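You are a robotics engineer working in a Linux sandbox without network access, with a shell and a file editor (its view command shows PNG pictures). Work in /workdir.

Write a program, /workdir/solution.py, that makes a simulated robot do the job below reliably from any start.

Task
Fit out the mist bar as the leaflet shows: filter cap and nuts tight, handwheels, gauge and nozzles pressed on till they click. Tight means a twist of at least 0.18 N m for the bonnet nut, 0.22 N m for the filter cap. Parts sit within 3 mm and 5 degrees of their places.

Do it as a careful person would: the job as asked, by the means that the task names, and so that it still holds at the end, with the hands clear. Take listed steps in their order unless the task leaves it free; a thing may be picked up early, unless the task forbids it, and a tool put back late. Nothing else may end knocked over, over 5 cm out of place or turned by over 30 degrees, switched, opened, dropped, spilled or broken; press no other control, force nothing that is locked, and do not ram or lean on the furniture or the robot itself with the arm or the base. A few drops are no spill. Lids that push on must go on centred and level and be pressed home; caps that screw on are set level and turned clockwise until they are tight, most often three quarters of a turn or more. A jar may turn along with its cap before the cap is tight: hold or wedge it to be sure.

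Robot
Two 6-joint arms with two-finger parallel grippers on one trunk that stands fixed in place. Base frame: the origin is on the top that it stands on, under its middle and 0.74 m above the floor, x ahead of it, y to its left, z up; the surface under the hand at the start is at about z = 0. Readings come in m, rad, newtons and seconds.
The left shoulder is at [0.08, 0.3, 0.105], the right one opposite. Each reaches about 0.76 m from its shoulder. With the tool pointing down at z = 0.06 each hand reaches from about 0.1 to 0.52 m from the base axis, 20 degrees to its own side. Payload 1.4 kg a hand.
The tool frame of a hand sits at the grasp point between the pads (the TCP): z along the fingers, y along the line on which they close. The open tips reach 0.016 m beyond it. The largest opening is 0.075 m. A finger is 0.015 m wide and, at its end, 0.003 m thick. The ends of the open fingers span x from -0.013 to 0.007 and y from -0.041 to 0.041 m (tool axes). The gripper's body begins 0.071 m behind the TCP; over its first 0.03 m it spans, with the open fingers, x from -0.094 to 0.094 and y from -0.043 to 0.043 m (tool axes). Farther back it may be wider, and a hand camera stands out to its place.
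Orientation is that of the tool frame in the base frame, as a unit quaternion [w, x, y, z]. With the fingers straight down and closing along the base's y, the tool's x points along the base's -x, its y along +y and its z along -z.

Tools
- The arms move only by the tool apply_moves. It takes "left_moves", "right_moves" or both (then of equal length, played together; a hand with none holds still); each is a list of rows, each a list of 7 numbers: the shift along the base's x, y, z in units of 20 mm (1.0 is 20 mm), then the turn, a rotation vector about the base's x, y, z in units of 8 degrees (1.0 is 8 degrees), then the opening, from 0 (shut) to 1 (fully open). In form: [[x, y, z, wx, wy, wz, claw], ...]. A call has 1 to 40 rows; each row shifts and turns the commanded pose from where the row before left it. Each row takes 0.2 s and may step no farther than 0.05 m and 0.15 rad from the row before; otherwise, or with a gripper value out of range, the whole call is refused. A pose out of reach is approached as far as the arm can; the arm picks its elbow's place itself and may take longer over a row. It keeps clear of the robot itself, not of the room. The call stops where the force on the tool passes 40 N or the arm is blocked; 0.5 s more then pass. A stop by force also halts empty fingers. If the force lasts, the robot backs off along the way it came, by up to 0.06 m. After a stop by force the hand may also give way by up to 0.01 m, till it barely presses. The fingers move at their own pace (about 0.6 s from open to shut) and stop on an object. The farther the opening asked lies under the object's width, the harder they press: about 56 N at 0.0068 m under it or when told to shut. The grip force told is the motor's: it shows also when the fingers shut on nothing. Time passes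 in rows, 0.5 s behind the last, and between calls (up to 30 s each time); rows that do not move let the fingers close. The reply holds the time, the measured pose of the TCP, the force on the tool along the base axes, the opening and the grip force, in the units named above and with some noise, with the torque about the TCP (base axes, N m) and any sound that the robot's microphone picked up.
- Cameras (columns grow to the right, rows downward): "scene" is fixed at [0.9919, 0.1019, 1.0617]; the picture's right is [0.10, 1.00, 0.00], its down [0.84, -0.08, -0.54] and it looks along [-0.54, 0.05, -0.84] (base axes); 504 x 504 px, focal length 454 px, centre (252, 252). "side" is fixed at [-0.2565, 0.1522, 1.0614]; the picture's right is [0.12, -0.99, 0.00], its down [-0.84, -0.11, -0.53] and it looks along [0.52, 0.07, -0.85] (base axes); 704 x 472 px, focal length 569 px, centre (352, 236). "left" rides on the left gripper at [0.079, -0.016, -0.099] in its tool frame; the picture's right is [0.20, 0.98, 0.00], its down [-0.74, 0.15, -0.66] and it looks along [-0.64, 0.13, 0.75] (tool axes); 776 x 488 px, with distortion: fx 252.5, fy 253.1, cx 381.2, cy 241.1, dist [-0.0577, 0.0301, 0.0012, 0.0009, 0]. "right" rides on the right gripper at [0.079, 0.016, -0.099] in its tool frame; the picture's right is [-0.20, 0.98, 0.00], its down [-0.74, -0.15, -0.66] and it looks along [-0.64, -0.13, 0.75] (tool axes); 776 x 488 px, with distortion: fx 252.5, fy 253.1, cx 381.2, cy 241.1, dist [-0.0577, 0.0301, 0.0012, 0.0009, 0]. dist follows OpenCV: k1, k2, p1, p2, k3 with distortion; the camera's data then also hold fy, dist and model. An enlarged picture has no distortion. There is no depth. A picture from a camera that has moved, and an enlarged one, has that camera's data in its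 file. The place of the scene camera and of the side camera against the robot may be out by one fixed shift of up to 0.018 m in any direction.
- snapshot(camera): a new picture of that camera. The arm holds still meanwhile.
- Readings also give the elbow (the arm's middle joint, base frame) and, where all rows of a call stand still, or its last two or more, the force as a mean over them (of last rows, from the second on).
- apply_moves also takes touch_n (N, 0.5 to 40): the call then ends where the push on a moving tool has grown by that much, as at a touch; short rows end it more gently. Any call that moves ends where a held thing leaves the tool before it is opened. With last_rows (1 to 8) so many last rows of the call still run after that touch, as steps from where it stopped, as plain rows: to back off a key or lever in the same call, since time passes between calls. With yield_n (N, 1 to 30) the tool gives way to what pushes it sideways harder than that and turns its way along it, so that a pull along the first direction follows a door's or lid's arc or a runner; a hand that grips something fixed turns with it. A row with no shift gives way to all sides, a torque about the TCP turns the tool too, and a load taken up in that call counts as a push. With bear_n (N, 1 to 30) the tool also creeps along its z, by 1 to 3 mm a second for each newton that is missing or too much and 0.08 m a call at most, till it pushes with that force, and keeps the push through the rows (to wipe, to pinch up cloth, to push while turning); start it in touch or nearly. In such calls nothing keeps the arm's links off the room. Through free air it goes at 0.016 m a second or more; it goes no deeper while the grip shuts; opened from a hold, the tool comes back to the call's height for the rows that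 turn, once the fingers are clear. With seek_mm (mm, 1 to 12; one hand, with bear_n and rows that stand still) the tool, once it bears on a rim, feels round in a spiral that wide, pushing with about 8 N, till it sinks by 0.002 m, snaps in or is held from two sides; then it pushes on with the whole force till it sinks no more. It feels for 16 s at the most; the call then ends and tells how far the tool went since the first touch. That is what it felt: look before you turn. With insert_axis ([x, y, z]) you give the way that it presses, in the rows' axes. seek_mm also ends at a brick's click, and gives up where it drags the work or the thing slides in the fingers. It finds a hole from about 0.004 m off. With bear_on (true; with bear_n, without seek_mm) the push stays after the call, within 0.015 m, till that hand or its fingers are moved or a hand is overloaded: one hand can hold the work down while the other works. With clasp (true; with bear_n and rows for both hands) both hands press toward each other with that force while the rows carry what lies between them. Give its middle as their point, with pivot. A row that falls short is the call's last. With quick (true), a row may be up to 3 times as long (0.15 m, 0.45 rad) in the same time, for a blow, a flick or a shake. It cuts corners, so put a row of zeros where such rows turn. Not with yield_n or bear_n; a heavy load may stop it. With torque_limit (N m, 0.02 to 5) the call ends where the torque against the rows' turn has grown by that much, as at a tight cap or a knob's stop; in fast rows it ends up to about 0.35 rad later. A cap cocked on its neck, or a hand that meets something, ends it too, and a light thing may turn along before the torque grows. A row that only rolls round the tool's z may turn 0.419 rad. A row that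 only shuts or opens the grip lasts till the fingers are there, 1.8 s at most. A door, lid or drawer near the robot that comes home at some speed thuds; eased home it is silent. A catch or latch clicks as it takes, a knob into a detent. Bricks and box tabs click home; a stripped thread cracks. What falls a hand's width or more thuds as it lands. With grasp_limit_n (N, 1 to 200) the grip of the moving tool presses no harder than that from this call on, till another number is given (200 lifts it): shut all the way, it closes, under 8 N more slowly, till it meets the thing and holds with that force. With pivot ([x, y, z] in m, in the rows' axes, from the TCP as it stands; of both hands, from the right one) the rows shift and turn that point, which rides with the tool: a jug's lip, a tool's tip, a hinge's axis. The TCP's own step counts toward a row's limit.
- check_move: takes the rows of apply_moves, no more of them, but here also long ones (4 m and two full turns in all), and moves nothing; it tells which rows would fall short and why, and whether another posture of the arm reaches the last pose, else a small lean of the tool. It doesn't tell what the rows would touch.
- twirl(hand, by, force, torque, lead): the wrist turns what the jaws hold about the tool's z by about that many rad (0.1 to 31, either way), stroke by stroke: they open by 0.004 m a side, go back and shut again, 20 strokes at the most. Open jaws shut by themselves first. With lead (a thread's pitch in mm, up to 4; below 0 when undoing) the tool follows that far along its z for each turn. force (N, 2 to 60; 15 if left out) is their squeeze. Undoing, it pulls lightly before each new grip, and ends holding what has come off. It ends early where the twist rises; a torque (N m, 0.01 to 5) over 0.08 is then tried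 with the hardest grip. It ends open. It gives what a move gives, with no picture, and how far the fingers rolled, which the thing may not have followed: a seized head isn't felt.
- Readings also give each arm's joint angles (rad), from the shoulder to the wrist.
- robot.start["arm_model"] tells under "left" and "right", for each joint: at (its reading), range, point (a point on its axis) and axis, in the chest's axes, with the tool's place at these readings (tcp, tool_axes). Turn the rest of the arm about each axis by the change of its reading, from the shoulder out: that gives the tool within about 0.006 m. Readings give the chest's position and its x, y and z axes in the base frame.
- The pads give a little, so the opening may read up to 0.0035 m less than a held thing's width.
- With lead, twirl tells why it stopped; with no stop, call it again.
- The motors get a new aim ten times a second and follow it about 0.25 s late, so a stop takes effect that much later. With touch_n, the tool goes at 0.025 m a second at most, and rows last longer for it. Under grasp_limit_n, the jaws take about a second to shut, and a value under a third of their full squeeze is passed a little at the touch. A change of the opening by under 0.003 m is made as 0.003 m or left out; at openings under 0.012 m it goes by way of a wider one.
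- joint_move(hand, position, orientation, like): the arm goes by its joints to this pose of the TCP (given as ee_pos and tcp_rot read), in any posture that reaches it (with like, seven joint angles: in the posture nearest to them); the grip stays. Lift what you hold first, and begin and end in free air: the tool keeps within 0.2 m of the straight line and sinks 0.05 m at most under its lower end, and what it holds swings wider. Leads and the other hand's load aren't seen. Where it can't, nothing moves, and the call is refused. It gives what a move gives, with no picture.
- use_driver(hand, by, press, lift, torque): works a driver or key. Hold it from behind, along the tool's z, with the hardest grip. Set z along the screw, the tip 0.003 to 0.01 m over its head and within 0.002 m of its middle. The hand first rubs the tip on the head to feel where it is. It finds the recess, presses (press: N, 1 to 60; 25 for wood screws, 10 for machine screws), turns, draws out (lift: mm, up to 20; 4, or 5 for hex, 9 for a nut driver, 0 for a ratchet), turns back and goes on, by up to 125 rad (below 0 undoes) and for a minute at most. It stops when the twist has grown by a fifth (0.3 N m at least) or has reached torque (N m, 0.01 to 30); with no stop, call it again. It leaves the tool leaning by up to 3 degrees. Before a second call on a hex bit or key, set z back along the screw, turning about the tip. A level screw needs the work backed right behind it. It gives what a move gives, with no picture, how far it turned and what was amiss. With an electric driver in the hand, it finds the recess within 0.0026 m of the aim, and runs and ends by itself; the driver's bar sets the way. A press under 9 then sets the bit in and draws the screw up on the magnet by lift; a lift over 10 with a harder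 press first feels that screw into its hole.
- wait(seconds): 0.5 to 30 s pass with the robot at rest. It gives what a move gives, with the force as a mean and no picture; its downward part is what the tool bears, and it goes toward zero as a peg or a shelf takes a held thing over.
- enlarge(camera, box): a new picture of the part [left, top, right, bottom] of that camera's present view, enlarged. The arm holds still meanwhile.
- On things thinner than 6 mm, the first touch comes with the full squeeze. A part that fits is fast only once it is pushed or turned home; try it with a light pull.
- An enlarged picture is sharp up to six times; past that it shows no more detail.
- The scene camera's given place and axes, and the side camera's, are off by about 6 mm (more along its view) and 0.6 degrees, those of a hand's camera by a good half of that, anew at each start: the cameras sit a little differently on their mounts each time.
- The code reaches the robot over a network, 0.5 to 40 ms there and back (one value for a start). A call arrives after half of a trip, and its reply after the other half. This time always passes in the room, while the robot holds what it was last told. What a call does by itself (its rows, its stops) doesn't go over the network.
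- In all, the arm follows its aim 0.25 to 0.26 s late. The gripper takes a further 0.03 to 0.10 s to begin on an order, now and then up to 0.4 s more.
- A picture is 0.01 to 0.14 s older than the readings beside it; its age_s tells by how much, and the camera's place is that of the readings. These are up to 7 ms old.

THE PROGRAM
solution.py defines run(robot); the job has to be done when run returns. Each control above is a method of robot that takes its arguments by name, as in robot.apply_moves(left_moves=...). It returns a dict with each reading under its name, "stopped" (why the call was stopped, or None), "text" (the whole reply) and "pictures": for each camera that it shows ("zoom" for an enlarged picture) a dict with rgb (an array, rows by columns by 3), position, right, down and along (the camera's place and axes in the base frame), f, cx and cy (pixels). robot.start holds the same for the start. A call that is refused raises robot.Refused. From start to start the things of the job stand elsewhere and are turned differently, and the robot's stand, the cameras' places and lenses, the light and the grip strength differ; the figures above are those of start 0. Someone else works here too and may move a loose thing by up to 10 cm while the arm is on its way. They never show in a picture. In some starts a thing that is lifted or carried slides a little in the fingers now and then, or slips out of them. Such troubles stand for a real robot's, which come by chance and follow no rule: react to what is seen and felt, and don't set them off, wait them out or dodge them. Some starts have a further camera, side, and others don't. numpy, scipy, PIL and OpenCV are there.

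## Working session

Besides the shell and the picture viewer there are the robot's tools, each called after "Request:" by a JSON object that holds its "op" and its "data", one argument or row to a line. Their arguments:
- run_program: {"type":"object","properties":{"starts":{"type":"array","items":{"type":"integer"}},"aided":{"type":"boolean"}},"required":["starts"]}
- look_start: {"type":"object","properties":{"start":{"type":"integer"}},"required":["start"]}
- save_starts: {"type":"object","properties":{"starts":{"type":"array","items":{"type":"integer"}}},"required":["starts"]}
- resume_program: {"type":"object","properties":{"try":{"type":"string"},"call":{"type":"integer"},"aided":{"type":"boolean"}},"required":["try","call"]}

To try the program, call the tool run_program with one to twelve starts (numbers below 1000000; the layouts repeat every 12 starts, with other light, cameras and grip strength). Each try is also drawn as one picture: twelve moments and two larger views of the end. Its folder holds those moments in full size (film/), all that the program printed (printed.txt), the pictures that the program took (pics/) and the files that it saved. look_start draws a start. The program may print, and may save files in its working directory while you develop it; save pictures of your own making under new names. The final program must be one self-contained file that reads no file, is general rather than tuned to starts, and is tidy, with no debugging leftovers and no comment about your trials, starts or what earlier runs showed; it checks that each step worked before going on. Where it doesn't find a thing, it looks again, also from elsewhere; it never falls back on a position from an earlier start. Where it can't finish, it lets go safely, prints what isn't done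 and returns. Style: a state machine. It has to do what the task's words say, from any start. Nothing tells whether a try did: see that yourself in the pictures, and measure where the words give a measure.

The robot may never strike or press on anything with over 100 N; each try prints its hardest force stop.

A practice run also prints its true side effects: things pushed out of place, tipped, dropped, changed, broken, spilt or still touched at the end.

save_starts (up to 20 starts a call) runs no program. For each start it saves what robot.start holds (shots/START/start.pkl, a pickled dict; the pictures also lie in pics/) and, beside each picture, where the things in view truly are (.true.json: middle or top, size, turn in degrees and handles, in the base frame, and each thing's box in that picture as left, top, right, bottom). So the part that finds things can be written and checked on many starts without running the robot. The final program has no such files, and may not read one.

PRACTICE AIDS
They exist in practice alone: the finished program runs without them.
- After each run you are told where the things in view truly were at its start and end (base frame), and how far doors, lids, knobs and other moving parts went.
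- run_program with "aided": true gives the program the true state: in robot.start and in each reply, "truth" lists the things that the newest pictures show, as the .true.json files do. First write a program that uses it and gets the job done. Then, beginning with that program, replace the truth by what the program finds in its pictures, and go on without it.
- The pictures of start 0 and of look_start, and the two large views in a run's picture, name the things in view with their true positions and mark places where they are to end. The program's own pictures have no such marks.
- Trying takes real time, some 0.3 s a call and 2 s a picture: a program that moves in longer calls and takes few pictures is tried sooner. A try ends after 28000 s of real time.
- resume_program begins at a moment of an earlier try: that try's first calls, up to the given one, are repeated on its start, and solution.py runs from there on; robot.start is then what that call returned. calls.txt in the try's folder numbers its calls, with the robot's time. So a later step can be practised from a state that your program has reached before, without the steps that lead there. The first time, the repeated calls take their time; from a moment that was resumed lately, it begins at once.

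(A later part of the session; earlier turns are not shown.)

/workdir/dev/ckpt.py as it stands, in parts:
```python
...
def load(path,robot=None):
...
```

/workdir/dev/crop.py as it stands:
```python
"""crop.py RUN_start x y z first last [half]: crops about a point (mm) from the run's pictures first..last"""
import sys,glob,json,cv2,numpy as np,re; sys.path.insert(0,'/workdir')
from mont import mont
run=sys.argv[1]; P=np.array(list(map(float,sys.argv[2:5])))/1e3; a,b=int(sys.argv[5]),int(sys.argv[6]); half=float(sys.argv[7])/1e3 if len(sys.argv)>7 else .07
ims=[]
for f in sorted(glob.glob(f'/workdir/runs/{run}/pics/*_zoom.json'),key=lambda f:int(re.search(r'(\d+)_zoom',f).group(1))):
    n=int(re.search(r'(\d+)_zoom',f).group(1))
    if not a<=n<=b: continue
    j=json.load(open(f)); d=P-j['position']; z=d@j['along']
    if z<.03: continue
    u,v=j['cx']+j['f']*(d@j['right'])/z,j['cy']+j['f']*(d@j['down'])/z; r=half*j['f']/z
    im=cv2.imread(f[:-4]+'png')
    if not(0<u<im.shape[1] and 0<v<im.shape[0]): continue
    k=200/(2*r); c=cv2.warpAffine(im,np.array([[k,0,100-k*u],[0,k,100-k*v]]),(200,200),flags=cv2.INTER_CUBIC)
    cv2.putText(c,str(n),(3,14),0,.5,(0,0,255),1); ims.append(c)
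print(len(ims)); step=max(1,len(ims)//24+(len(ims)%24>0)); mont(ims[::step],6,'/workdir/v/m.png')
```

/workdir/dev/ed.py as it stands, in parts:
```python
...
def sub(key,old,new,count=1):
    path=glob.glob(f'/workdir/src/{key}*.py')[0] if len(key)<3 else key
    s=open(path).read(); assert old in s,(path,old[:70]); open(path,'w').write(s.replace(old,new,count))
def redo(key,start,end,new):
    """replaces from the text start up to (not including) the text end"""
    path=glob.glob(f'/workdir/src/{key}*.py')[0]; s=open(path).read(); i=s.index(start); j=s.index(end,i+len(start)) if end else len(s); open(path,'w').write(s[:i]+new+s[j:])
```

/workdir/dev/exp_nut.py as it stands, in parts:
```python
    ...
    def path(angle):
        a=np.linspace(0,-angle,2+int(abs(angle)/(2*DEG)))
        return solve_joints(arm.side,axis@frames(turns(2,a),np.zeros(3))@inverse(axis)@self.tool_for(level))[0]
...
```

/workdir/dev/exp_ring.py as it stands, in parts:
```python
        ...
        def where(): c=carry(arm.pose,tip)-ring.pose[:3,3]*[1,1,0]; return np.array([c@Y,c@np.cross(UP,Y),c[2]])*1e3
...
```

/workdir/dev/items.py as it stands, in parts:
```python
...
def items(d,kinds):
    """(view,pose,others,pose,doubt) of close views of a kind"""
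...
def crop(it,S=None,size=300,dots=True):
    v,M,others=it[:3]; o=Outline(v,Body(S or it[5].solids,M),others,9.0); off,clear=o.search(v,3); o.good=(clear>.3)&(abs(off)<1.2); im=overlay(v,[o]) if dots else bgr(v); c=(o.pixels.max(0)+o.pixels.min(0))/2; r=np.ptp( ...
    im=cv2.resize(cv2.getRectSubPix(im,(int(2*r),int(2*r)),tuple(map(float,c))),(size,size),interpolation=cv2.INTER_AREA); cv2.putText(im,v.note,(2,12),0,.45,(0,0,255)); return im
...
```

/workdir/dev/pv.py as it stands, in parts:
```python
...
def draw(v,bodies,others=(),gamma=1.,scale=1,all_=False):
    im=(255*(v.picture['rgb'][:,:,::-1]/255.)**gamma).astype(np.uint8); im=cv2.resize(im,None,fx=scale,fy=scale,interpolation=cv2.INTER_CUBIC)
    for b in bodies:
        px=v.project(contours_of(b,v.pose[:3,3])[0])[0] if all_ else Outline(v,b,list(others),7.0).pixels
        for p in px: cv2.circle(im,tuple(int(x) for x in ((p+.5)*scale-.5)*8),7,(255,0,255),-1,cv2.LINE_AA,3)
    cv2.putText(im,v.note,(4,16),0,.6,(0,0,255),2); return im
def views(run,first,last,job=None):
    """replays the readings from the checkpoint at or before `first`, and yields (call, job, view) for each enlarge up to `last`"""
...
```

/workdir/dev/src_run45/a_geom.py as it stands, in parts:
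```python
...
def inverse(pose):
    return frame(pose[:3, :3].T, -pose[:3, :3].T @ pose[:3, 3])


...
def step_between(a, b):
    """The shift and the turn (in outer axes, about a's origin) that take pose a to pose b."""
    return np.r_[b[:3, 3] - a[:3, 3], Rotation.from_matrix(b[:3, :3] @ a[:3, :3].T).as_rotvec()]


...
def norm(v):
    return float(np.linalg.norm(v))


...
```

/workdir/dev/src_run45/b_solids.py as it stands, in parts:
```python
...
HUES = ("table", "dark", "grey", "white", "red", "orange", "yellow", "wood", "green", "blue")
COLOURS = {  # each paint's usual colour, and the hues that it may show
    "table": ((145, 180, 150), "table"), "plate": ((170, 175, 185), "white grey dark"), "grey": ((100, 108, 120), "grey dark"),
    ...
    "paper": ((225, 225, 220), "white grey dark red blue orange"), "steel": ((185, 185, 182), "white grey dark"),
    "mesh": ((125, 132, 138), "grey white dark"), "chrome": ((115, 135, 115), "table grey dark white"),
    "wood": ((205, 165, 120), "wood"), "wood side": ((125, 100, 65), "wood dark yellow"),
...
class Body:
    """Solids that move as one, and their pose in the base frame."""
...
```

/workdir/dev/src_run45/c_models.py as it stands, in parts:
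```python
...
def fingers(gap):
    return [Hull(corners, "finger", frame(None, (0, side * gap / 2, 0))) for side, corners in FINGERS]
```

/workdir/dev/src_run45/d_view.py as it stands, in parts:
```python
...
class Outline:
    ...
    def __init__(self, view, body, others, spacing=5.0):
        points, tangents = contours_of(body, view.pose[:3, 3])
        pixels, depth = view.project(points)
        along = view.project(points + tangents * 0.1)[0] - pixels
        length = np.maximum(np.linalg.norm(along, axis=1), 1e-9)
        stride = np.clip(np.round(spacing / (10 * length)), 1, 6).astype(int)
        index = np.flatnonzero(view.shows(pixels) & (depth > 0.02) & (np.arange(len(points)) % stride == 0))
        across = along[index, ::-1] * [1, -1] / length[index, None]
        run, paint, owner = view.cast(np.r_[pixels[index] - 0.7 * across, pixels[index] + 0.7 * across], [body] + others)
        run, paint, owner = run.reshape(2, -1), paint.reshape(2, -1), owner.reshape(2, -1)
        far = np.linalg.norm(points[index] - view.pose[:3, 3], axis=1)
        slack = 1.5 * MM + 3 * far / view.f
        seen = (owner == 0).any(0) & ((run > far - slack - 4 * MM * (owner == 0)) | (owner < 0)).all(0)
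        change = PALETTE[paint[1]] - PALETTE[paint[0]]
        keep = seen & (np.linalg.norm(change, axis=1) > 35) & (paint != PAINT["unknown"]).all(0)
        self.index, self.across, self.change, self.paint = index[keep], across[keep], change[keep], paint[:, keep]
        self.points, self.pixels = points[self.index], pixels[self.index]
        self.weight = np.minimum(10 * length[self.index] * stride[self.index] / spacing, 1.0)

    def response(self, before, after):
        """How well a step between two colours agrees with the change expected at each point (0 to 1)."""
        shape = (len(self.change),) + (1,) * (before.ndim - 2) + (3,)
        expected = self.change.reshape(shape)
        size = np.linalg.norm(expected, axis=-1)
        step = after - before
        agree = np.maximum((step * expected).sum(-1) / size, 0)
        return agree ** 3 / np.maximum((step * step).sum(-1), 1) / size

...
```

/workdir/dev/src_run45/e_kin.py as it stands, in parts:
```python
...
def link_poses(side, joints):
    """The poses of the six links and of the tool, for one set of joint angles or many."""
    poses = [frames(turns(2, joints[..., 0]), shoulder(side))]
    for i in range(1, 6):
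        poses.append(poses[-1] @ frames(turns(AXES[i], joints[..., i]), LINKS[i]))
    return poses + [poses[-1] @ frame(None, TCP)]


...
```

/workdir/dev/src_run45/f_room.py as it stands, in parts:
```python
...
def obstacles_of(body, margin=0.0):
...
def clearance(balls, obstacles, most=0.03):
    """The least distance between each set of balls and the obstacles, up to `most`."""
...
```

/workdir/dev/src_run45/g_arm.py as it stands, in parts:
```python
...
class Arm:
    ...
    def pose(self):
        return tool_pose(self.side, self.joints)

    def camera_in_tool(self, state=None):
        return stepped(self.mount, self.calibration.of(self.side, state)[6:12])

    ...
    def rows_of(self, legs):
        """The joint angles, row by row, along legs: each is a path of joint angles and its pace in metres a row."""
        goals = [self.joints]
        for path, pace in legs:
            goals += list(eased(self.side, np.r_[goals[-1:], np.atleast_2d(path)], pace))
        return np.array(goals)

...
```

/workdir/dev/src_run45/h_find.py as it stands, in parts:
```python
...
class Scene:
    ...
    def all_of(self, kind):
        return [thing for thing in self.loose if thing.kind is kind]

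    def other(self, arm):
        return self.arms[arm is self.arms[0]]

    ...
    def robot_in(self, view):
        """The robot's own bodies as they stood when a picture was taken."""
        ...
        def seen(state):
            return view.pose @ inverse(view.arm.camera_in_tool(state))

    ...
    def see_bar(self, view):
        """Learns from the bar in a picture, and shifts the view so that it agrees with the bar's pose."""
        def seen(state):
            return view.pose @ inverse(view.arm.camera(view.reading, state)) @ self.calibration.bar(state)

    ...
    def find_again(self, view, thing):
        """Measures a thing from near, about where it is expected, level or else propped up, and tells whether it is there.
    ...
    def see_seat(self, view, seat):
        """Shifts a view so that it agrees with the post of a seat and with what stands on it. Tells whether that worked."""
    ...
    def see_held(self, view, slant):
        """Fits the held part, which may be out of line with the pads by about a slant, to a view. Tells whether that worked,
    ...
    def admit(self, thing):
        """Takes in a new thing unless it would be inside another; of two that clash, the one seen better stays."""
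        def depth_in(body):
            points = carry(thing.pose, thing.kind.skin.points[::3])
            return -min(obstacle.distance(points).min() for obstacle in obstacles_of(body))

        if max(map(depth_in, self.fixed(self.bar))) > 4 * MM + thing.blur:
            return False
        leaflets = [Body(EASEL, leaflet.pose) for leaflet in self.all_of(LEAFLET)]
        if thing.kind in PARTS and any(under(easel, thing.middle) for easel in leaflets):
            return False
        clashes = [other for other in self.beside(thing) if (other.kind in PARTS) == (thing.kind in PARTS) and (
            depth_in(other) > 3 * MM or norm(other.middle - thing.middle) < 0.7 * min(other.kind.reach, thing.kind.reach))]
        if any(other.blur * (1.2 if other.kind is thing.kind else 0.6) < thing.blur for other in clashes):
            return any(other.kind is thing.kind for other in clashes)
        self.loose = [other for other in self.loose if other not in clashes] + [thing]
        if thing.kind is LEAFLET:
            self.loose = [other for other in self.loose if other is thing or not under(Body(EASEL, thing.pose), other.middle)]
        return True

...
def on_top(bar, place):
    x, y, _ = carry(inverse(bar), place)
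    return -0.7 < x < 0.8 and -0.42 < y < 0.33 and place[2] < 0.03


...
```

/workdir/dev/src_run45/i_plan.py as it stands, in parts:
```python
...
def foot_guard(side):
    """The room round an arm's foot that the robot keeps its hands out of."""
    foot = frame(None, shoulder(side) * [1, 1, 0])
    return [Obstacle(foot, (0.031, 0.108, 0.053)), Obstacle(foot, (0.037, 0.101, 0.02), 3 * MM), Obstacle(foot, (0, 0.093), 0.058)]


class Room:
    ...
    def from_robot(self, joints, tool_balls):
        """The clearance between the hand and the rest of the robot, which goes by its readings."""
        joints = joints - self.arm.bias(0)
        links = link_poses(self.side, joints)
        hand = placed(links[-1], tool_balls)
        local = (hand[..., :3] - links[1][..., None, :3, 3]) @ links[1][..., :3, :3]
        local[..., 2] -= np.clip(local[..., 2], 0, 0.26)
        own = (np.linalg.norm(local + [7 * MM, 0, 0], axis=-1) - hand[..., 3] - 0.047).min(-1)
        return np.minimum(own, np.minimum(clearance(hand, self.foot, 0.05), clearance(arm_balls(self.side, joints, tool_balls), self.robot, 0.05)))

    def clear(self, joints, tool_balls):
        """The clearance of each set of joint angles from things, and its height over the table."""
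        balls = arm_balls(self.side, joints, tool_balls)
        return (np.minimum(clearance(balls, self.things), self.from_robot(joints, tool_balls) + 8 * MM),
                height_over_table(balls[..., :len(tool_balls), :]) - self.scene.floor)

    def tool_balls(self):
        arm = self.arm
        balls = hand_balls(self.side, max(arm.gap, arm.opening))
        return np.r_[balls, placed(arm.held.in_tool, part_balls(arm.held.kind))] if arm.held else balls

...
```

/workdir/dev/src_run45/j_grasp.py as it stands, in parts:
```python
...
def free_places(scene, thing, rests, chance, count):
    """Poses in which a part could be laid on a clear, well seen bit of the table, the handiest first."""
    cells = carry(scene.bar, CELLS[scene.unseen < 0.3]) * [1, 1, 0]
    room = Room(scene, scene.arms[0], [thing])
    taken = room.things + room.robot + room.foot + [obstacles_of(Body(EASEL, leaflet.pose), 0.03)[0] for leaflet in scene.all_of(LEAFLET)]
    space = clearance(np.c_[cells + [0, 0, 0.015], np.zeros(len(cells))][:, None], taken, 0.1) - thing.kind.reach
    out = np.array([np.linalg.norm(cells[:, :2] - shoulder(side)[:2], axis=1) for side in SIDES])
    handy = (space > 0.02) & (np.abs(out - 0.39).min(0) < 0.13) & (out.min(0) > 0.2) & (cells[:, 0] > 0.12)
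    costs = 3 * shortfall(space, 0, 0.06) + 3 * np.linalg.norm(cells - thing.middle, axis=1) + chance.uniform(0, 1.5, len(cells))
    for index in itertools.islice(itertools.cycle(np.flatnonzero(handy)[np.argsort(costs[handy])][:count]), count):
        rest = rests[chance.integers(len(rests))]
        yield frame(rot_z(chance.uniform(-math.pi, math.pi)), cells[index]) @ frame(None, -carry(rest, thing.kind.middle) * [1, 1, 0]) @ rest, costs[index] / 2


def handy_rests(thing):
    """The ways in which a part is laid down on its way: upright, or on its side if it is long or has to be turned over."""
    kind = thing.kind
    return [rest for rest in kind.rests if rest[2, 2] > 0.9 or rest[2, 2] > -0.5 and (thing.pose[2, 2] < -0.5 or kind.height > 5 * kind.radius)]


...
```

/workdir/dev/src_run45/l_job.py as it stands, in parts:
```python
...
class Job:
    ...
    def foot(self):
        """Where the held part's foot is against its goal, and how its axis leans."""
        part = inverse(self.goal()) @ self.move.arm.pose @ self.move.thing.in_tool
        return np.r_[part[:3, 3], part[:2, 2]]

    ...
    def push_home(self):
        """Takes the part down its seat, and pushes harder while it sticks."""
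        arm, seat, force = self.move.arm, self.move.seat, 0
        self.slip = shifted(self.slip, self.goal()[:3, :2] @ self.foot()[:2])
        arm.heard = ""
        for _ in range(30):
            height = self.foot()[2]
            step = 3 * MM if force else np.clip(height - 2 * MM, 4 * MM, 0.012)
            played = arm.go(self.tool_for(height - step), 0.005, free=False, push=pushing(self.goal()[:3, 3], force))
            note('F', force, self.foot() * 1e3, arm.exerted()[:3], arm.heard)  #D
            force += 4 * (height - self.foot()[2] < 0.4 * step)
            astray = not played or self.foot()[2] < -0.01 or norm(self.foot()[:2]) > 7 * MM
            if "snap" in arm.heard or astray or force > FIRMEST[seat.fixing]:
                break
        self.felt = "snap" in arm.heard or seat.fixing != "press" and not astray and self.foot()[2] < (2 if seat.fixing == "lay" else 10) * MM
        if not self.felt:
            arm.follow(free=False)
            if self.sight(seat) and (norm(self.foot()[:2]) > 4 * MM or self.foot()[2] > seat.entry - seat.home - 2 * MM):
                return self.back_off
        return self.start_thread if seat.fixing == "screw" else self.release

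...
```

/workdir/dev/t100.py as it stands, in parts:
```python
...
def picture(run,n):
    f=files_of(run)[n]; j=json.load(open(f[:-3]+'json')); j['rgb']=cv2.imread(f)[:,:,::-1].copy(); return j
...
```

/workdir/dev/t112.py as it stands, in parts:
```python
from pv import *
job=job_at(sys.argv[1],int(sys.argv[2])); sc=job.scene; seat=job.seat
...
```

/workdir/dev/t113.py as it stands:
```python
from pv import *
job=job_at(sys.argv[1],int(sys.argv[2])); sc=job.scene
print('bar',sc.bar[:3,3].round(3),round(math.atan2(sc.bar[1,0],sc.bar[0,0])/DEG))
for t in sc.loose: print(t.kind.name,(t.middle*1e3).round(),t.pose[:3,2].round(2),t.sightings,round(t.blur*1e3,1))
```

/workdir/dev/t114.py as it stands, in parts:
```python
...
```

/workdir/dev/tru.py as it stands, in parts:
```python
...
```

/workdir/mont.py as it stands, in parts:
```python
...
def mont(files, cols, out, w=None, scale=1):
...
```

View /workdir/v/m.png

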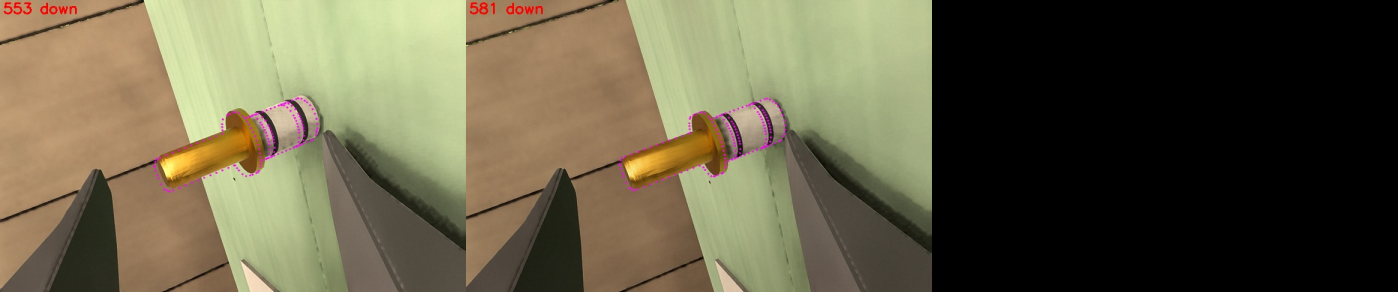

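```bash
cd /workdir; dev/ev.sh 045 39 440 860 | grep -v "INSPECT\| gap " | head -24; python dev/tru.py 045_start39 nut 0.004 2>/dev/null | awk '{k=$0; sub(/^[0-9]+ /,"",k); if (!(k in s)) print; s[k]=1}' | grep -E "\-[67][0-9][0-9]\." | head -8; sed -n 1,40p src/e_kin.py; cd dev; python t113.py 045_start39 800 | head -20
```

```text
442 MOVE bonnet nut [339. -55 8] right tilt 0 cost 0 seat [210. 0. 57.]
542 MOVE bonnet nut [255 -636 8. ] right tilt 0 cost 0 seat [140. 0. 57.]
648 MOVE bonnet nut [112 -169 8. ] right tilt 0 cost 0 seat [70. 0. 57.]
751 MOVE bonnet nut [547 -689 8. ] right tilt 37 cost 4 seat [0. 0. 57.]
756 no move for bonnet nut [([ 621 , -753.7944,    8.    ])]
759 no move for bonnet nut [([ 618.3332, -752 ,    8.    ])]
764 no move for bonnet nut [([ 617.4902, -751 ,    8.    ])]
769 no move for bonnet nut [([ 618.1442, -754 ,    8.    ])]
779 no move for bonnet nut [([ 618.1442, -754 ,    8.    ]), ([   3.7155, -290.1428,   18   ])]
782 no move for bonnet nut [([ 616 , -754.4182,    8.    ]), ([   3.7155, -290.1428,   18   ])]
784 MOVE orange nozzle [455 -408 9] right tilt 67 cost 9 table [238 -617 0. ]
810 no move for bonnet nut [([ 616 , -754.4182,    8.    ]), ([   3.7155, -290.1428,   18   ])]
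813 no move for bonnet nut [([ 616 , -754.4182,    8.    ]), ([   3.7155, -290.1428,   18   ]), ([   2.76
823 MOVE bonnet nut [19 -402. 18] right tilt 48 skew -27 cost 40 table [186 -691 0. ]
830 MOVE bonnet nut [26. -477 18] right tilt 52 cost 6 seat [0. 0. 57.]
835 NOT THERE
839 no move for bonnet nut [([ 616 , -754.4182,    8.    ]), ([   2.7665, -334.4488,   18   ]), ([  18.92
842 no move for bonnet nut [([ 616 , -754.4182,    8.    ]), ([   9.4862, -359.5021,   18   ]), ([  18.92
846 no move for bonnet nut [([ 616.5775, -752.1514,    8.    ]), ([   9.4862, -359.5021,   18   ]), ([  1
849 no move for bonnet nut [([ 616.5775, -752.1514,    8.    ]), ([   9.4862, -359.5021,   18   ]), ([  1
849 GIVE UP ['bonnet nut', 'handwheel']
849 MOVE handwheel [183 -365 7] right tilt 0 cost 1 seat [210. 0. 88]
0 bonnet nut [ 274. -634.    8.] 93.0 0
0 bonnet nut [ 566. -681.    8.] -5.0 0
556 bonnet nut [ 274. -635.    8.] 93.0 0
557 bonnet nut [ 274. -635.   43.] 93.0 0
754 bonnet nut [ 637. -743.    8.] -5.0 0


# ---------------------------------------------------------------- the arm's build

SIDES = {"left": 1.0, "right": -1.0}
LINKS = np.array([[0.06, 0.3, 0.105], [0.02, 0, 0], [0, 0, 0.264], [-0.06, 0, 0.245], [0, 0, 0.0741], [0, 0, 0]])
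AXES = (2, 1, 1, 1, 0, 2)
TCP = np.array([0.044, 0, 0.1661])
MASSES = (None, (1.47, (0, 0, 0.13)), (0.98, (-0.05, 0, 0.12)), (0.47, (0, 0, 0.05)), (0.4, (0, 0, 0)), (0.8, (0.009, 0, 0.066)))
LOWEST = np.array([-2.55, -1.5, 0.42, -1.49, -1.49, -2.0])
HIGHEST = np.array([2.55, 2.0, 3.0, 1.49, 1.49, 2.0])


def turns(axis, angles):
    """Rotations about one of the three axes, for an array of angles."""
    angles = np.asarray(angles, float)
    rot = np.zeros(angles.shape + (3, 3))
    i, j = (axis + 1) % 3, (axis + 2) % 3
    rot[..., axis, axis] = 1
    rot[..., i, i] = rot[..., j, j] = np.cos(angles)
    rot[..., j, i] = np.sin(angles)
    rot[..., i, j] = -rot[..., j, i]
    return rot


def frames(rots, ats):
    poses = np.zeros(np.broadcast_shapes(np.shape(rots)[:-2], np.shape(ats)[:-1]) + (4, 4))
    poses[..., :3, :3], poses[..., :3, 3], poses[..., 3, 3] = rots, ats, 1
    return poses


def shoulder(side):
    return LINKS[0] * [1, SIDES[side], 1]


def link_poses(side, joints):
    """The poses of the six links and of the tool, for one set of joint angles or many."""
    poses = [frames(turns(2, joints[..., 0]), shoulder(side))]
    for i in range(1, 6):
        poses.append(poses[-1] @ frames(turns(AXES[i], joints[..., i]), LINKS[i]))
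bar [ 0.339 -0.295  0.   ] -91
big rack [ 397. -681.   12.] [0. 0. 1.] 22 2.2
leaflet [ 620. -348.  135.] [ 0. -0.  1.] 12 3.2
handwheel [ 229. -273.    8.] [ 0. -0.  1.] 13 2.4
handwheel [ 183. -367.    8.] [ 0. -0.  1.] 15 2.1
bonnet nut [ 616. -754.    8.] [ 0. -0.  1.] 20 2.6
blue nozzle [ 561. -783.    9.] [-0.98  0.21  0.05] 18 2.4
gauge [ 463. -158.   23.] [0. 0. 1.] 11 2.5
blue nozzle [ 262. -419.   12.] [-0.98 -0.16 -0.08] 12 2.8
orange nozzle [ 116. -583.    9.] [-0.92  0.38  0.05] 5 2.7
handwheel [141. -39.   8.] [-0.  0.  1.] 5 2.7
handwheel [  96. -456.    7.] [-0.  0.  1.] 3 2.7
bonnet nut [   4. -290.   18.] [ 0.26 -0.97  0.  ] 0 4.9
```

```bash
cd /workdir; cp -r src dev/src_ctx16; cat dev/ed.py
cat > /tmp/e1.py <<'E'
from ed import *
redo('f','class Room:','        self.foot = foot_guard(arm.side)','''def arm_guard(side, joints):
    """The room round one arm, and round the stand, that the other arm keeps out of."""
    links = link_poses(side, joints)
    bodies = [Body(PALM + WRIST + fingers(OPEN), links[-1])] + [Body(solids, links[i]) for i, solids in LIMBS]
    return [obstacle for body in bodies for obstacle in obstacles_of(body, 0.03)] + STAND_GUARD + foot_guard(side)


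PARKED_GUARD = {side: arm_guard(side, PARKED) for side in SIDES}


class Room:
    """What one arm has to keep clear of, and by what share it may cut into the usual margins."""

    def __init__(self, scene, arm, leave_out=(), slack=0.0):
        self.scene, self.arm, self.side, self.slack = scene, arm, arm.side, slack
        other = scene.other(arm)
        self.robot, self.parked = arm_guard(other.side, other.joints), PARKED_GUARD[other.side]
''') if 0 else None
E
grep -n "class Room" -B3 -A9 src/*.py | head -30; grep -n "from_robot\|room.robot" src/*.py
```

```text
import glob
def sub(key,old,new,count=1):
    path=glob.glob(f'/workdir/src/{key}*.py')[0] if len(key)<3 else key
    s=open(path).read(); assert old in s,(path,old[:70]); open(path,'w').write(s.replace(old,new,count))
def redo(key,start,end,new):
    """replaces from the text start up to (not including) the text end"""
    path=glob.glob(f'/workdir/src/{key}*.py')[0]; s=open(path).read(); i=s.index(start); j=s.index(end,i+len(start)) if end else len(s); open(path,'w').write(s[:i]+new+s[j:])
src/i_plan.py-12-    return [Obstacle(foot, (0.031, 0.108, 0.053)), Obstacle(foot, (0.037, 0.101, 0.02), 3 * MM), Obstacle(foot, (0, 0.093), 0.058)]
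src/i_plan.py-13-
src/i_plan.py-14-
src/i_plan.py:15:class Room:
src/i_plan.py-16-    """What one arm has to keep clear of, and by what share it may cut into the usual margins."""
src/i_plan.py-17-
src/i_plan.py-18-    def __init__(self, scene, arm, leave_out=(), slack=0.0):
src/i_plan.py-19-        self.scene, self.arm, self.side, self.slack = scene, arm, arm.side, slack
src/i_plan.py-20-        other = scene.other(arm)
src/i_plan.py-21-        links = link_poses(other.side, other.joints)
src/i_plan.py-22-        bodies = [Body(PALM + WRIST + fingers(OPEN), links[-1])] + [Body(solids, links[i]) for i, solids in LIMBS]
src/i_plan.py-23-        self.robot = [obstacle for body in bodies for obstacle in obstacles_of(body, 0.03)] + STAND_GUARD + foot_guard(other.side)
src/i_plan.py-24-        self.foot = foot_guard(arm.side)
src/i_plan.py:34:    def from_robot(self, joints, tool_balls):
src/i_plan.py:47:        return (np.minimum(clearance(balls, self.things), self.from_robot(joints, tool_balls) + 8 * MM),
src/i_plan.py:91:        return self.from_robot(self.arm.rows_of(legs), self.tool_balls()).min() > 0.03 or self.arm.reaches(*legs)
src/j_grasp.py:123:        cost[live] += 4 * short(room.from_robot(low[live], hand), -3 * MM, 0.015)
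src/j_grasp.py:268:    taken = room.things + room.robot + room.foot + [obstacles_of(Body(EASEL, leaflet.pose), 0.03)[0] for leaflet in scene.all_of(LEAFLET)]
```

```bash
cd /workdir; cat > /tmp/e1.py <<'E'
from ed import *
redo('i','class Room:','        self.foot = foot_guard(arm.side)','''def arm_guard(side, joints):
    """The room round one arm, and round the stand, that the other arm keeps out of."""
    links = link_poses(side, joints)
    bodies = [Body(PALM + WRIST + fingers(OPEN), links[-1])] + [Body(solids, links[i]) for i, solids in LIMBS]
    return [obstacle for body in bodies for obstacle in obstacles_of(body, 0.03)] + STAND_GUARD + foot_guard(side)


PARKED_GUARDS = {side: arm_guard(side, PARKED) for side in SIDES}


class Room:
    """What one arm has to keep clear of, and by what share it may cut into the usual margins."""

    def __init__(self, scene, arm, leave_out=(), slack=0.0):
        self.scene, self.arm, self.side, self.slack = scene, arm, arm.side, slack
        other = scene.other(arm)
        self.other_now, self.other_parked = arm_guard(other.side, other.joints), PARKED_GUARDS[other.side]
''')
sub('i','def from_robot(self, joints, tool_balls):','def from_robot(self, joints, tool_balls, other):')
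sub('i','tool_balls), self.robot, 0.05)))','tool_balls), other, 0.05)))')
sub('i','self.from_robot(joints, tool_balls) + 8','self.from_robot(joints, tool_balls, self.other_now) + 8')
sub('i','self.from_robot(self.arm.rows_of(legs), self.tool_balls()).min()','self.from_robot(self.arm.rows_of(legs), self.tool_balls(), self.other_now).min()')
sub('j','room.from_robot(low[live], hand)','room.from_robot(low[live], hand, room.other_parked)')
sub('j','''    room = Room(scene, scene.arms[0], [thing])
    taken = room.things + room.robot + room.foot + [obstacles_of(Body(EASEL, leaflet.pose), 0.03)[0] for leaflet in scene.all_of(LEAFLET)]
''','''    taken = Room(scene, scene.arms[0], [thing]).things + PARKED_GUARDS["left"] + PARKED_GUARDS["right"]
    taken += [obstacles_of(Body(EASEL, leaflet.pose), 0.03)[0] for leaflet in scene.all_of(LEAFLET)]
''')
sub('j','''    """The ways in which a part is laid down on its way: upright, or on its side if it is long or has to be turned over."""
    kind = thing.kind
    return [rest for rest in kind.rests if rest[2, 2] > 0.9 or rest[2, 2] > -0.5 and (thing.pose[2, 2] < -0.5 or kind.height > 5 * kind.radius)]''',
'''    """The ways in which a part is laid down on its way: upright, or on its side if it is long or isn't upright yet."""
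    kind = thing.kind
    return [rest for rest in kind.rests if rest[2, 2] > 0.9 or rest[2, 2] > -0.5 and (thing.pose[2, 2] < 0.7 or kind.height > 5 * kind.radius)]''')
sub('h','''    def other(self, arm):''','''    def spare(self, kind):
        """How many more of a kind are known than there should be."""
        return sum(thing.kind is kind for thing in self.loose + self.fitted) - kind.count

    def other(self, arm):''')
sub('h','''of two that clash, the one seen better stays."""''','''of two that clash, one that is missing or seen better stays."""''')
sub('h','''        if any(other.blur * (1.2 if other.kind is thing.kind else 0.6) < thing.blur for other in clashes):
''','''        rivals = [other for other in clashes if not self.spare(other.kind) > 0 > self.spare(thing.kind)]
        if any(other.blur * (1.2 if other.kind is thing.kind else 0.6) < thing.blur for other in rivals):
''')
sub('h','''    return -0.7 < x < 0.8 and -0.42 < y < 0.33 and place[2] < 0.03
''','''    by_foot = min(clearance(np.r_[place, 0][None], foot_guard(side)) for side in SIDES) < 0.012
    return -0.7 < x < 0.8 and -0.42 < y < 0.33 and place[2] < 0.03 and not by_foot
''')
sub('l','self.foot()[2] > seat.entry - seat.home - 2 * MM):','self.foot()[2] > (seat.entry - seat.home) / 2):')
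E
PYTHONPATH=dev python /tmp/e1.py; cd dev; python t114.py 045_start42 1096 1139 blue,nut; python t112.py 045_start44 1070; python t112.py 045_start43 1243 | cut -c1-150
```

```text
1097 l 1.0 [('bonnet', [466, -402, 8], 13, np.float64(3.4))]
1109 r 1.0 [('blue n', [480, -407, 9], 0, np.float64(4.8))]
1121 r 1.0 [('blue n', [480, -408, 9], 1, np.float64(2.9))]
1130 r 1.0 [('blue n', [479, -408, 9], 2, np.float64(2.7))]
1131 r 2.6 [('blue n', [480, -408, 9], 3, np.float64(2.0))]
blue nozzle [ 0.4129 -0.5027  0.0353] [array([ 476., -471.,    9.]), array([280., -16.,  40.])] [array([0.74, 0.67, 0.05]), array([ 0.02, -0.01,  1.  ])]
[np.float64(inf), np.float64(0.17134729863002354)] [0, 0] [array([-0.6,  0.4,  1.8,  1. ,  1.2,  1.5]), array([-0. , -0.7,  1.8,  1.4, -0. , -0. ])]
[ 0.28  -0.016  0.04 ] left 0.04547930155656892 0.0 [np.float64(inf)] [np.float64(-68.0), np.float64(-60.0), np.float64(-52.0), np.float64(-45.0), np.float64(-38.0), np.float64(-30.0), np.float64(-22.0), np.float64(-15.0), np.float64(-7.0), np.float64(0.0), np.float64(7.0), np.float64(15.0), np.float64(22.0), np.float64(30.0), np.float64(38.0), np.float64(45.0), np.float64(52.0), np.float64(60.0), np.float64(68.0), np.float64(75.0)]
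[ 0.28  -0.016  0.04 ] right 0.04547930155656892 0.0 [np.float64(0.21682660018659247)] [np.float64(-68.0), np.float64(-60.0), np.float64(-52.0), np.float64(-45.0), np.float64(-38.0), np.float64(-30.0), np.float64(-22.0), np.float64(-15.0), np.float64(-7.0), np.float64(0.0), np.float64(7.0), np.float64(15.0), np.float64(22.0), np.float64(30.0), np.float64(38.0), np.float64(45.0), np.float64(52.0), np.float64(60.0), np.float64(68.0), np.float64(75.0)]
[ 0.476 -0.471  0.009] right 0.5698441132043726 0.0 [np.float64(inf)] [np.float64(-98.0), np.float64(-90.0), np.float64(-82.0), np.float64(-75.0), np.float64(90.0), np.float64(98.0), np.float64(105.0), np.float64(112.0), np.float64(120.0), np.float64(128.0), np.float64(135.0)]
('right', np.float64(0.21682660018659247), True, array([ 0.4129, -0.5027,  0.0353]), array([0., 0., 1.]))
gauge [0.5105 0.3058 0.0405] [array([449., 448.,  21.])] [array([ 0.79, -0.61, -0.  ])]
[np.float64(0.171347298632147), np.float64(inf)] [8, 0] [array([ 0.3, -0.1,  1.7,  0.7, -0.3,  1. ]), array([ 0. , -0.7,  1.9,  1.4,  0. ,  0. ])]
[0.449 0.448 0.021] left 4.338476208684885e-21 0.0 [np.float64(inf)] [np.float64(-135.0), np.float64(-128.0), np.float64(-120.0), np.float64(-112.0), 
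('left', np.float64(5.814435029291407), False, array([0.305 , 0.5446, 0.004 ]), array([ 0.8055, -0.3409,  0.4848]))
```

```bash
cd /workdir; cat > dev/t115.py <<'E'
"""t115 out.pkl: re-fits recorded held / pick / seat views of run 045 (kinds in argv[2])"""
from pv import *
import lib
res={}; keys=sys.argv[2].split(','); ims=[]
class L:
    def __init__(s): s.lines=[]
    def write(s,x): s.lines.append(x)
    def flush(s): pass
for s in (36,37,38,39,40,41,42,43,44,45,47):
    run=f'045_start{s}'; kind=None; state=None; todo=[]
    for line in open(f'/workdir/runs/{run}/log.txt',errors='ignore'):
        w=line.split()
        if len(w)<4 or not w[0].isdigit(): continue
        if w[2]=='MOVE': kind=line.split('MOVE ')[1].split(' [')[0]; c=collections.Counter()
        if w[2]=='>': state=w[3]
        if kind and any(k in kind for k in keys) and (w[2],state) in (('held','align'),('again','aim')):
            c[w[2]]+=1
            if c[w[2]]==1: todo.append((int(w[0]),w[2],kind))
    for n,what,kind in todo[:int(sys.argv[3])]:
        for _,job,v in views(run,n,n):
            sc=job.scene; m=job.move; fits=[]; old=lib.Fit.__init__
            def init(self,*a,**k): old(self,*a,**k); fits.append(self)
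            lib.Fit.__init__=init
            if what=='held':
                v.pose=inverse(job.slip)@v.pose; before=m.thing.in_tool; ok=sc.see_held(v,2*DEG); d=step_between(before,m.thing.in_tool); pose=v.pose@inverse(v.arm.camera_in_tool())@m.thing.in_tool
                f=max(fits,key=lambda f:f.match*f.points**.3); r=(ok,f.match,f.points,d); fits.clear(); sc.see_seat(v,m.seat); r+=(fits[0].match,fits[0].points,v.slip[:3,3])
                pose=v.pose@inverse(v.arm.camera_in_tool())@m.thing.in_tool
            else:
                b=sc.see_bar(v); fits.clear(); before=m.thing.pose; ok=sc.find_again(v,m.thing); f=max(fits,key=lambda f:f.match); pose=m.thing.pose
                r=(ok,f.match,f.points,step_between(before,pose),b.match if b else 0,b.points if b else 0,v.slip[:3,3])
            lib.Fit.__init__=old; res[s,n,what,kind]=r
            v.note=f'{s}:{n} {r[1]:.2f}'; cv2.imwrite(f'/tmp/{sys.argv[1]}_{s}_{n}.jpg',draw(v,[Body(m.thing.solids,pose)],sc.robot_in(v)[:2]))
pickle.dump(res,open(f'/tmp/{sys.argv[1]}.pkl','wb'))
E
cat > dev/t116.py <<'E'
import pickle,sys,numpy as np
a,b=(pickle.load(open(f'/tmp/{x}.pkl','rb')) for x in sys.argv[1:3])
for k in sorted(a,key=lambda k:(k[3],k[2])):
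    x,y=a[k],b[k]; d=(y[3]-x[3])*1e3
    print(k[0],k[1],k[2],k[3][:7],int(x[0]),int(y[0]),'%.2f/%3d > %.2f/%3d'%(x[1],x[2],y[1],y[2]),'d %.1f mm %.0f mrad'%(np.linalg.norm(d[:3]),np.linalg.norm(d[3:])),'| %.2f/%3d > %.2f/%3d'%(x[4],x[5],y[4],y[5]))
E
cd dev; time python t115.py old gauge,ring 4; cd ..; cat > /tmp/e2.py <<'E'
from ed import *
sub('b','''"chrome": ((115, 135, 115), "table grey dark white"),''','''"chrome": ((0, 0, 0), "table grey dark white"),''')
sub('b','''# each paint's usual colour, and the hues''','''# each paint's usual colour (0 if it has none), and the hues''')
redo('d','        change = PALETTE[paint[1]] - PALETTE[paint[0]]','        self.points, self.pixels','''        colours = PALETTE[paint]
        keep = seen & (np.linalg.norm(colours[1] - colours[0], axis=1) > 35)
        self.index, self.across, self.colours = index[keep], across[keep], colours[:, keep]
''')
redo('d','        """How well a step between two colours agrees','        step = after - before','''        """How well a step between two colours agrees with the one expected at each point (0 to 1).
        A paint without a usual colour is taken to have the one that is seen."""
        colours = self.colours[:, :, None]
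        expected = np.where(colours[1] > 0, colours[1], after) - np.where(colours[0] > 0, colours[0], before)
        size = np.maximum(np.linalg.norm(expected, axis=-1), 35)
''')
E
PYTHONPATH=dev python /tmp/e2.py; grep -n "\.change\|outline\.paint\|\.outline\|\.left\b\|fit\.clear" src/*.py; cd dev; python t115.py new gauge,ring 4; python t116.py old new
```

```text
src/d_view.py:246:        self.outline, self.left, self.clear = outline, left, clear
37 1180 again gauge 1 1 0.68/ 73 > 0.63/ 79 d 0.0 mm 4 mrad | 0.00/  0 > 0.00/  0
38 1022 again gauge 1 1 0.78/108 > 0.73/116 d 0.6 mm 4 mrad | 0.75/ 45 > 0.75/ 45
39 959 again gauge 1 1 0.71/ 76 > 0.63/ 80 d 0.0 mm 1 mrad | 0.62/ 44 > 0.62/ 44
40 1030 again gauge 1 1 0.65/ 85 > 0.64/ 95 d 0.2 mm 2 mrad | 0.00/  0 > 0.00/  0
41 1089 again gauge 1 1 0.74/ 82 > 0.67/ 93 d 0.2 mm 2 mrad | 0.77/268 > 0.77/268
42 1015 again gauge 1 1 0.75/ 93 > 0.72/103 d 0.1 mm 3 mrad | 0.00/  0 > 0.00/  0
44 979 again gauge 1 1 0.79/ 75 > 0.67/ 93 d 0.3 mm 3 mrad | 0.00/  0 > 0.00/  0
45 1005 again gauge 1 1 0.57/ 66 > 0.54/ 73 d 0.2 mm 18 mrad | 0.00/  0 > 0.00/  0
47 1113 again gauge 0 0 0.38/ 42 > 0.39/ 54 d 0.0 mm 0 mrad | 0.00/  0 > 0.00/  0
47 1123 again gauge 0 1 0.39/ 46 > 0.48/ 66 d 5.2 mm 10 mrad | 0.00/  0 > 0.00/  0
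37 1194 held gauge 1 1 0.70/ 72 > 0.72/ 88 d 0.1 mm 3 mrad | 0.66/ 52 > 0.66/ 52
38 1044 held gauge 1 1 0.87/113 > 0.79/122 d 0.0 mm 1 mrad | 0.85/ 99 > 0.85/ 99
39 974 held gauge 1 1 0.77/ 76 > 0.72/ 85 d 0.1 mm 1 mrad | 0.60/ 48 > 0.59/ 48
40 1043 held gauge 1 1 0.74/ 87 > 0.68/ 98 d 0.1 mm 1 mrad | 0.71/ 73 > 0.71/ 73
42 1035 held gauge 1 1 0.65/ 88 > 0.65/102 d 0.2 mm 1 mrad | 0.63/ 69 > 0.63/ 69
44 987 held gauge 1 1 0.69/ 79 > 0.63/ 81 d 0.1 mm 8 mrad | 0.66/ 64 > 0.66/ 64
45 1018 held gauge 1 1 0.93/102 > 0.83/112 d 0.0 mm 0 mrad | 0.66/ 71 > 0.66/ 71
36 120 again sealing 1 1 0.64/106 > 0.64/106 d 0.0 mm 0 mrad | 0.00/  0 > 0.00/  0
36 146 again sealing 1 1 0.58/ 60 > 0.61/ 68 d 0.2 mm 9 mrad | 0.00/  0 > 0.00/  0
36 222 again sealing 1 1 0.67/ 81 > 0.67/ 81 d 0.0 mm 0 mrad | 0.71/177 > 0.70/177
37 100 again sealing 1 1 0.95/153 > 0.95/153 d 0.0 mm 0 mrad | 0.00/  0 > 0.00/  0
38 124 again sealing 1 1 0.92/127 > 0.92/127 d 0.0 mm 0 mrad | 0.00/  0 > 0.00/  0
39 124 again sealing 1 1 0.43/ 88 > 0.43/ 88 d 0.0 mm 0 mrad | 0.50/ 95 > 0.50/ 95
40 126 again sealing 1 1 0.69/111 > 0.69/111 d 0.0 mm 0 mrad | 0.49/160 > 0.49/162
41 138 again sealing 1 1 0.81/145 > 0.81/145 d 0.0 mm 0 mrad | 0.00/  0 > 0.00/  0
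41 157 again sealing 1 1 0.55/115 > 0.55/114 d 0.0 mm 0 mrad | 0.50/ 78 > 0.51/ 81
42 114 again sealing 1 1 0.64/ 78 > 0.64/ 78 d 0.0 mm 0 mrad | 0.00/  0 > 0.00/  0
43 113 again sealing 1 1 0.90/ 80 > 0.90/ 80 d 0.0 mm 0 mrad | 0.00/  0 > 0.00/  0
43 132 again sealing 1 1 0.90/119 > 0.90/119 d 0.0 mm 0 mrad | 0.00/  0 > 0.00/  0
43 159 again sealing 1 1 0.87/ 87 > 0.87/ 87 d 0.0 mm 0 mrad | 0.00/  0 > 0.00/  0
44 121 again sealing 1 1 0.75/113 > 0.75/113 d 0.0 mm 0 mrad | 0.00/  0 > 0.00/  0
45 103 again sealing 1 1 0.53/ 64 > 0.53/ 64 d 0.0 mm 0 mrad | 0.00/  0 > 0.00/  0
47 133 again sealing 1 1 0.80/141 > 0.80/141 d 0.0 mm 0 mrad | 0.00/  0 > 0.00/  0
36 165 held sealing 1 0 0.46/ 25 > 0.40/ 44 d 8.0 mm 176 mrad | 0.77/ 50 > 0.77/ 97
37 118 held sealing 1 1 0.89/114 > 0.90/128 d 0.0 mm 0 mrad | 0.84/153 > 0.84/153
38 143 held sealing 1 1 0.92/144 > 0.92/144 d 0.0 mm 0 mrad | 0.87/133 > 0.85/134
39 143 held sealing 1 1 0.88/146 > 0.88/146 d 0.0 mm 0 mrad | 0.71/105 > 0.71/105
40 149 held sealing 1 1 0.84/138 > 0.84/138 d 0.0 mm 0 mrad | 0.68/ 96 > 0.68/ 96
41 203 held sealing 1 1 0.90/134 > 0.90/134 d 0.0 mm 0 mrad | 0.69/ 95 > 0.69/ 95
42 137 held sealing 1 1 0.84/136 > 0.84/136 d 0.0 mm 0 mrad | 0.80/138 > 0.80/138
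43 178 held sealing 1 1 0.71/ 18 > 0.66/ 73 d 0.9 mm 21 mrad | 0.84/138 > 0.85/162
44 141 held sealing 1 1 0.89/135 > 0.90/138 d 0.0 mm 0 mrad | 0.83/143 > 0.83/143
45 125 held sealing 0 0 0.21/ 36 > 0.20/ 36 d 0.0 mm 0 mrad | 0.28/ 58 > 0.28/ 58
47 151 held sealing 1 1 0.93/135 > 0.93/137 d 0.0 mm 0 mrad | 0.79/123 > 0.79/123
real	0m16.801s
user	0m15.599s
sys	0m0.547s
```

```bash
cd /workdir/dev; sed -i 's/for s in (36,37,38,39,40,41,42,43,44,45,47):/for s in (map(int,sys.argv[4].split(",")) if len(sys.argv)>4 else (36,37,38,39,40,41,42,43,44,45,47)):/' t115.py; python t115.py new2 gauge 12 43; python - <<'E'
import pickle,cv2,sys; sys.path.insert(0,'/workdir')
from mont import mont
r=pickle.load(open('/tmp/new2.pkl','rb'))
for k,v in r.items(): print(k,v[0],round(v[1],2),round(v[2]),(v[3]*1e3).round(1))
fs=['new_36_165','new_43_178','new_45_125','new_47_1113']+[f'new2_43_{k[1]}' for k in list(r)[:8]]
mont([cv2.resize(cv2.imread(f'/tmp/{f}.jpg'),None,fx=.5,fy=.5,interpolation=cv2.INTER_AREA) for f in fs],4,'/workdir/v/m.png')
E
```

```text
(43, 1081, 'again', 'gauge') True 0.78 125 [-0.2 -2.4  0.   0.4  1.4  0. ]
(43, 1093, 'held', 'gauge') True 0.5 72 [-0.2  0.7  0.8 -9.7  5.3  2.3]
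(43, 1146, 'again', 'gauge') False 0.4 55 [0. 0. 0. 0. 0. 0.]
(43, 1154, 'again', 'gauge') False 0.39 54 [0. 0. 0. 0. 0. 0.]
(43, 1162, 'again', 'gauge') False 0.36 47 [0. 0. 0. 0. 0. 0.]
(43, 1170, 'again', 'gauge') True 0.3 37 [ -25.1    6.5   -0.     0.    -0.  -391.7]
(43, 1175, 'again', 'gauge') False 0.25 32 [0. 0. 0. 0. 0. 0.]
(43, 1183, 'again', 'gauge') True 0.26 34 [  -5.9  -30.3   -0.     0.    -0.  -289. ]
(43, 1189, 'again', 'gauge') False 0.34 37 [0. 0. 0. 0. 0. 0.]
(43, 1197, 'again', 'gauge') True 0.31 35 [  6.8   1.9   0.   -0.    0.  129.9]
(43, 1240, 'again', 'gauge') True 0.42 47 [  3.   -6.5  -0.   -0.5  -0.6 207.1]
```

View /workdir/v/m.png

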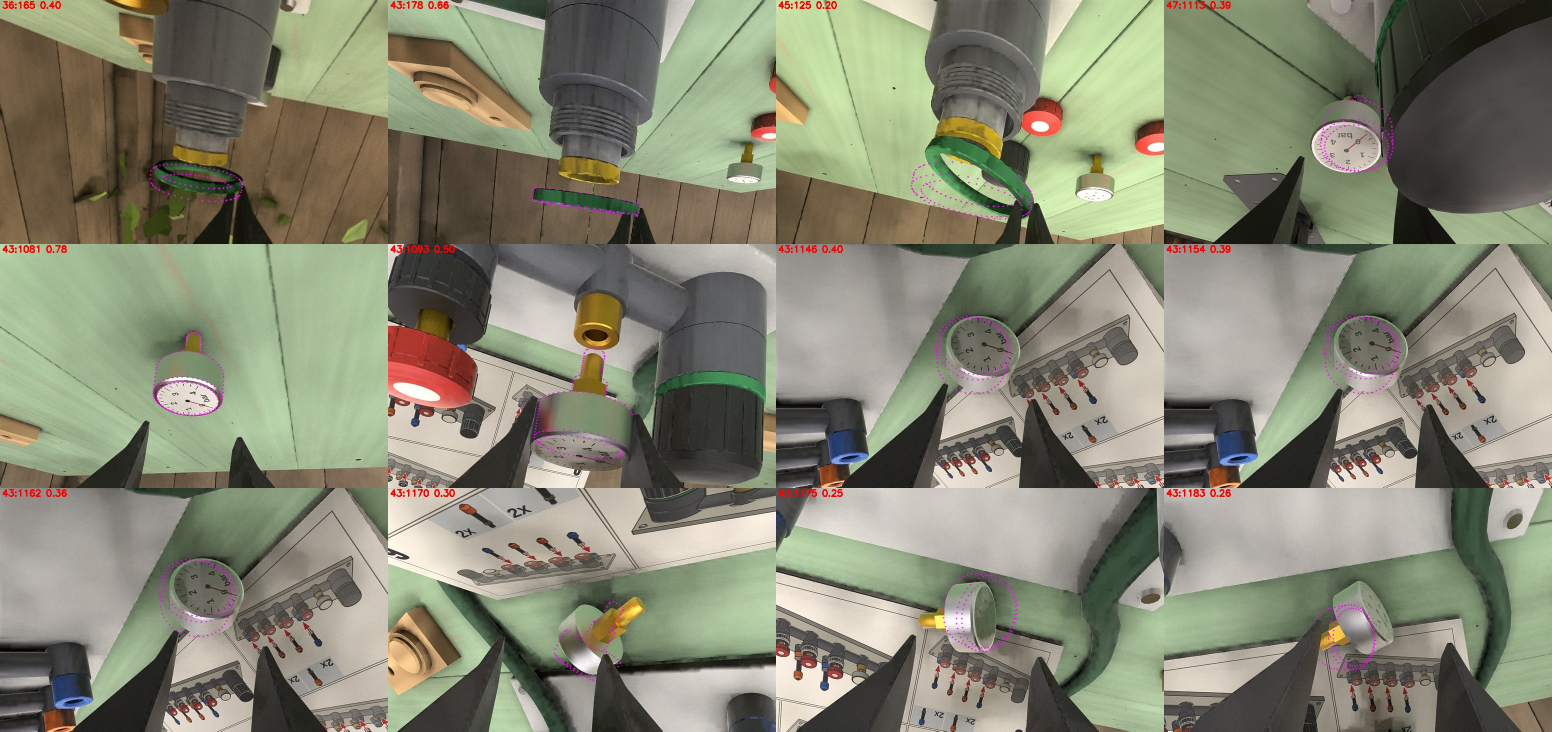

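```bash
cd /workdir/dev; cat > t117.py <<'E'
from pv import *
import lib
run=sys.argv[1]; ims=[]
for n in map(int,sys.argv[2].split(',')):
  for _,job,v in views(run,n,n):
    sc=job.scene; m=job.move; fits=[]; old=lib.Fit.__init__
    def init(self,*a,**k): old(self,*a,**k); fits.append(self)
    lib.Fit.__init__=init
    if m.thing in sc.loose: sc.loose.remove(m.thing); m.thing.in_tool=m.pick.grasps.in_tool[m.grasp]; m.arm.held=m.thing
    v.pose=inverse(job.slip)@v.pose; before=m.thing.in_tool; tool=v.pose@inverse(v.arm.camera_in_tool())
    print('prior',before[:3,3].round(4),before[:3,2].round(2)); sc.see_held(v,2*DEG); lib.Fit.__init__=old
    for i,f in enumerate(fits):
        print(n,i,round(f.match,2),round(f.points),(step_between(before,inverse(tool)@f.pose)*1e3).round(1))
        if i in (0,int(np.argmax([f.match for f in fits]))):
            im=v.picture['rgb'][:,:,::-1].copy()
            for p,c,l in zip(f.outline.pixels,f.clear,f.left): cv2.circle(im,tuple(int(x) for x in p*8),12,(0,255,0) if c>.5 and abs(l)<2.5 else (0,0,255) if c>.5 else (255,0,255),-1,cv2.LINE_AA,3)
            cv2.putText(im,f'{n} {i}',(4,16),0,.6,(0,0,255),2); ims.append(im)
mont(ims,2,'/workdir/v/m.png')
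E
python t117.py 045_start43 1090,1097
```

```text
prior [0.0181 0.     0.0393] [-0.5   0.   -0.87]
1090 0 0.53 93 [ -2.    1.   -1.4 -26.8   6.9  15.5]
1090 1 0.31 50 [  1.9   1.   -1.7 -20.  264.7  17.6]
1090 2 0.55 95 [ -3.5   1.4   2.4 -27.2  22.2  16. ]
1090 3 0.53 90 [ -3.5   1.4   2.3 -27.1  21.3  16. ]
prior [0.0159 0.0013 0.0456] [-0.6  -0.01 -0.8 ]
1097 0 0.44 59 [-0.9  0.5  1.3 -6.4 -5.8  2.3]
1097 1 0.0 46 [ 1.   0.3 -4.3 -8.4 98.9 32. ]
1097 2 0.0 41 [-1.2  0.4 -0.4 -8.7 35.4  6.6]
1097 3 0.43 57 [ 3.3  0.1 -3.1 -5.3 43.8 15.3]
```

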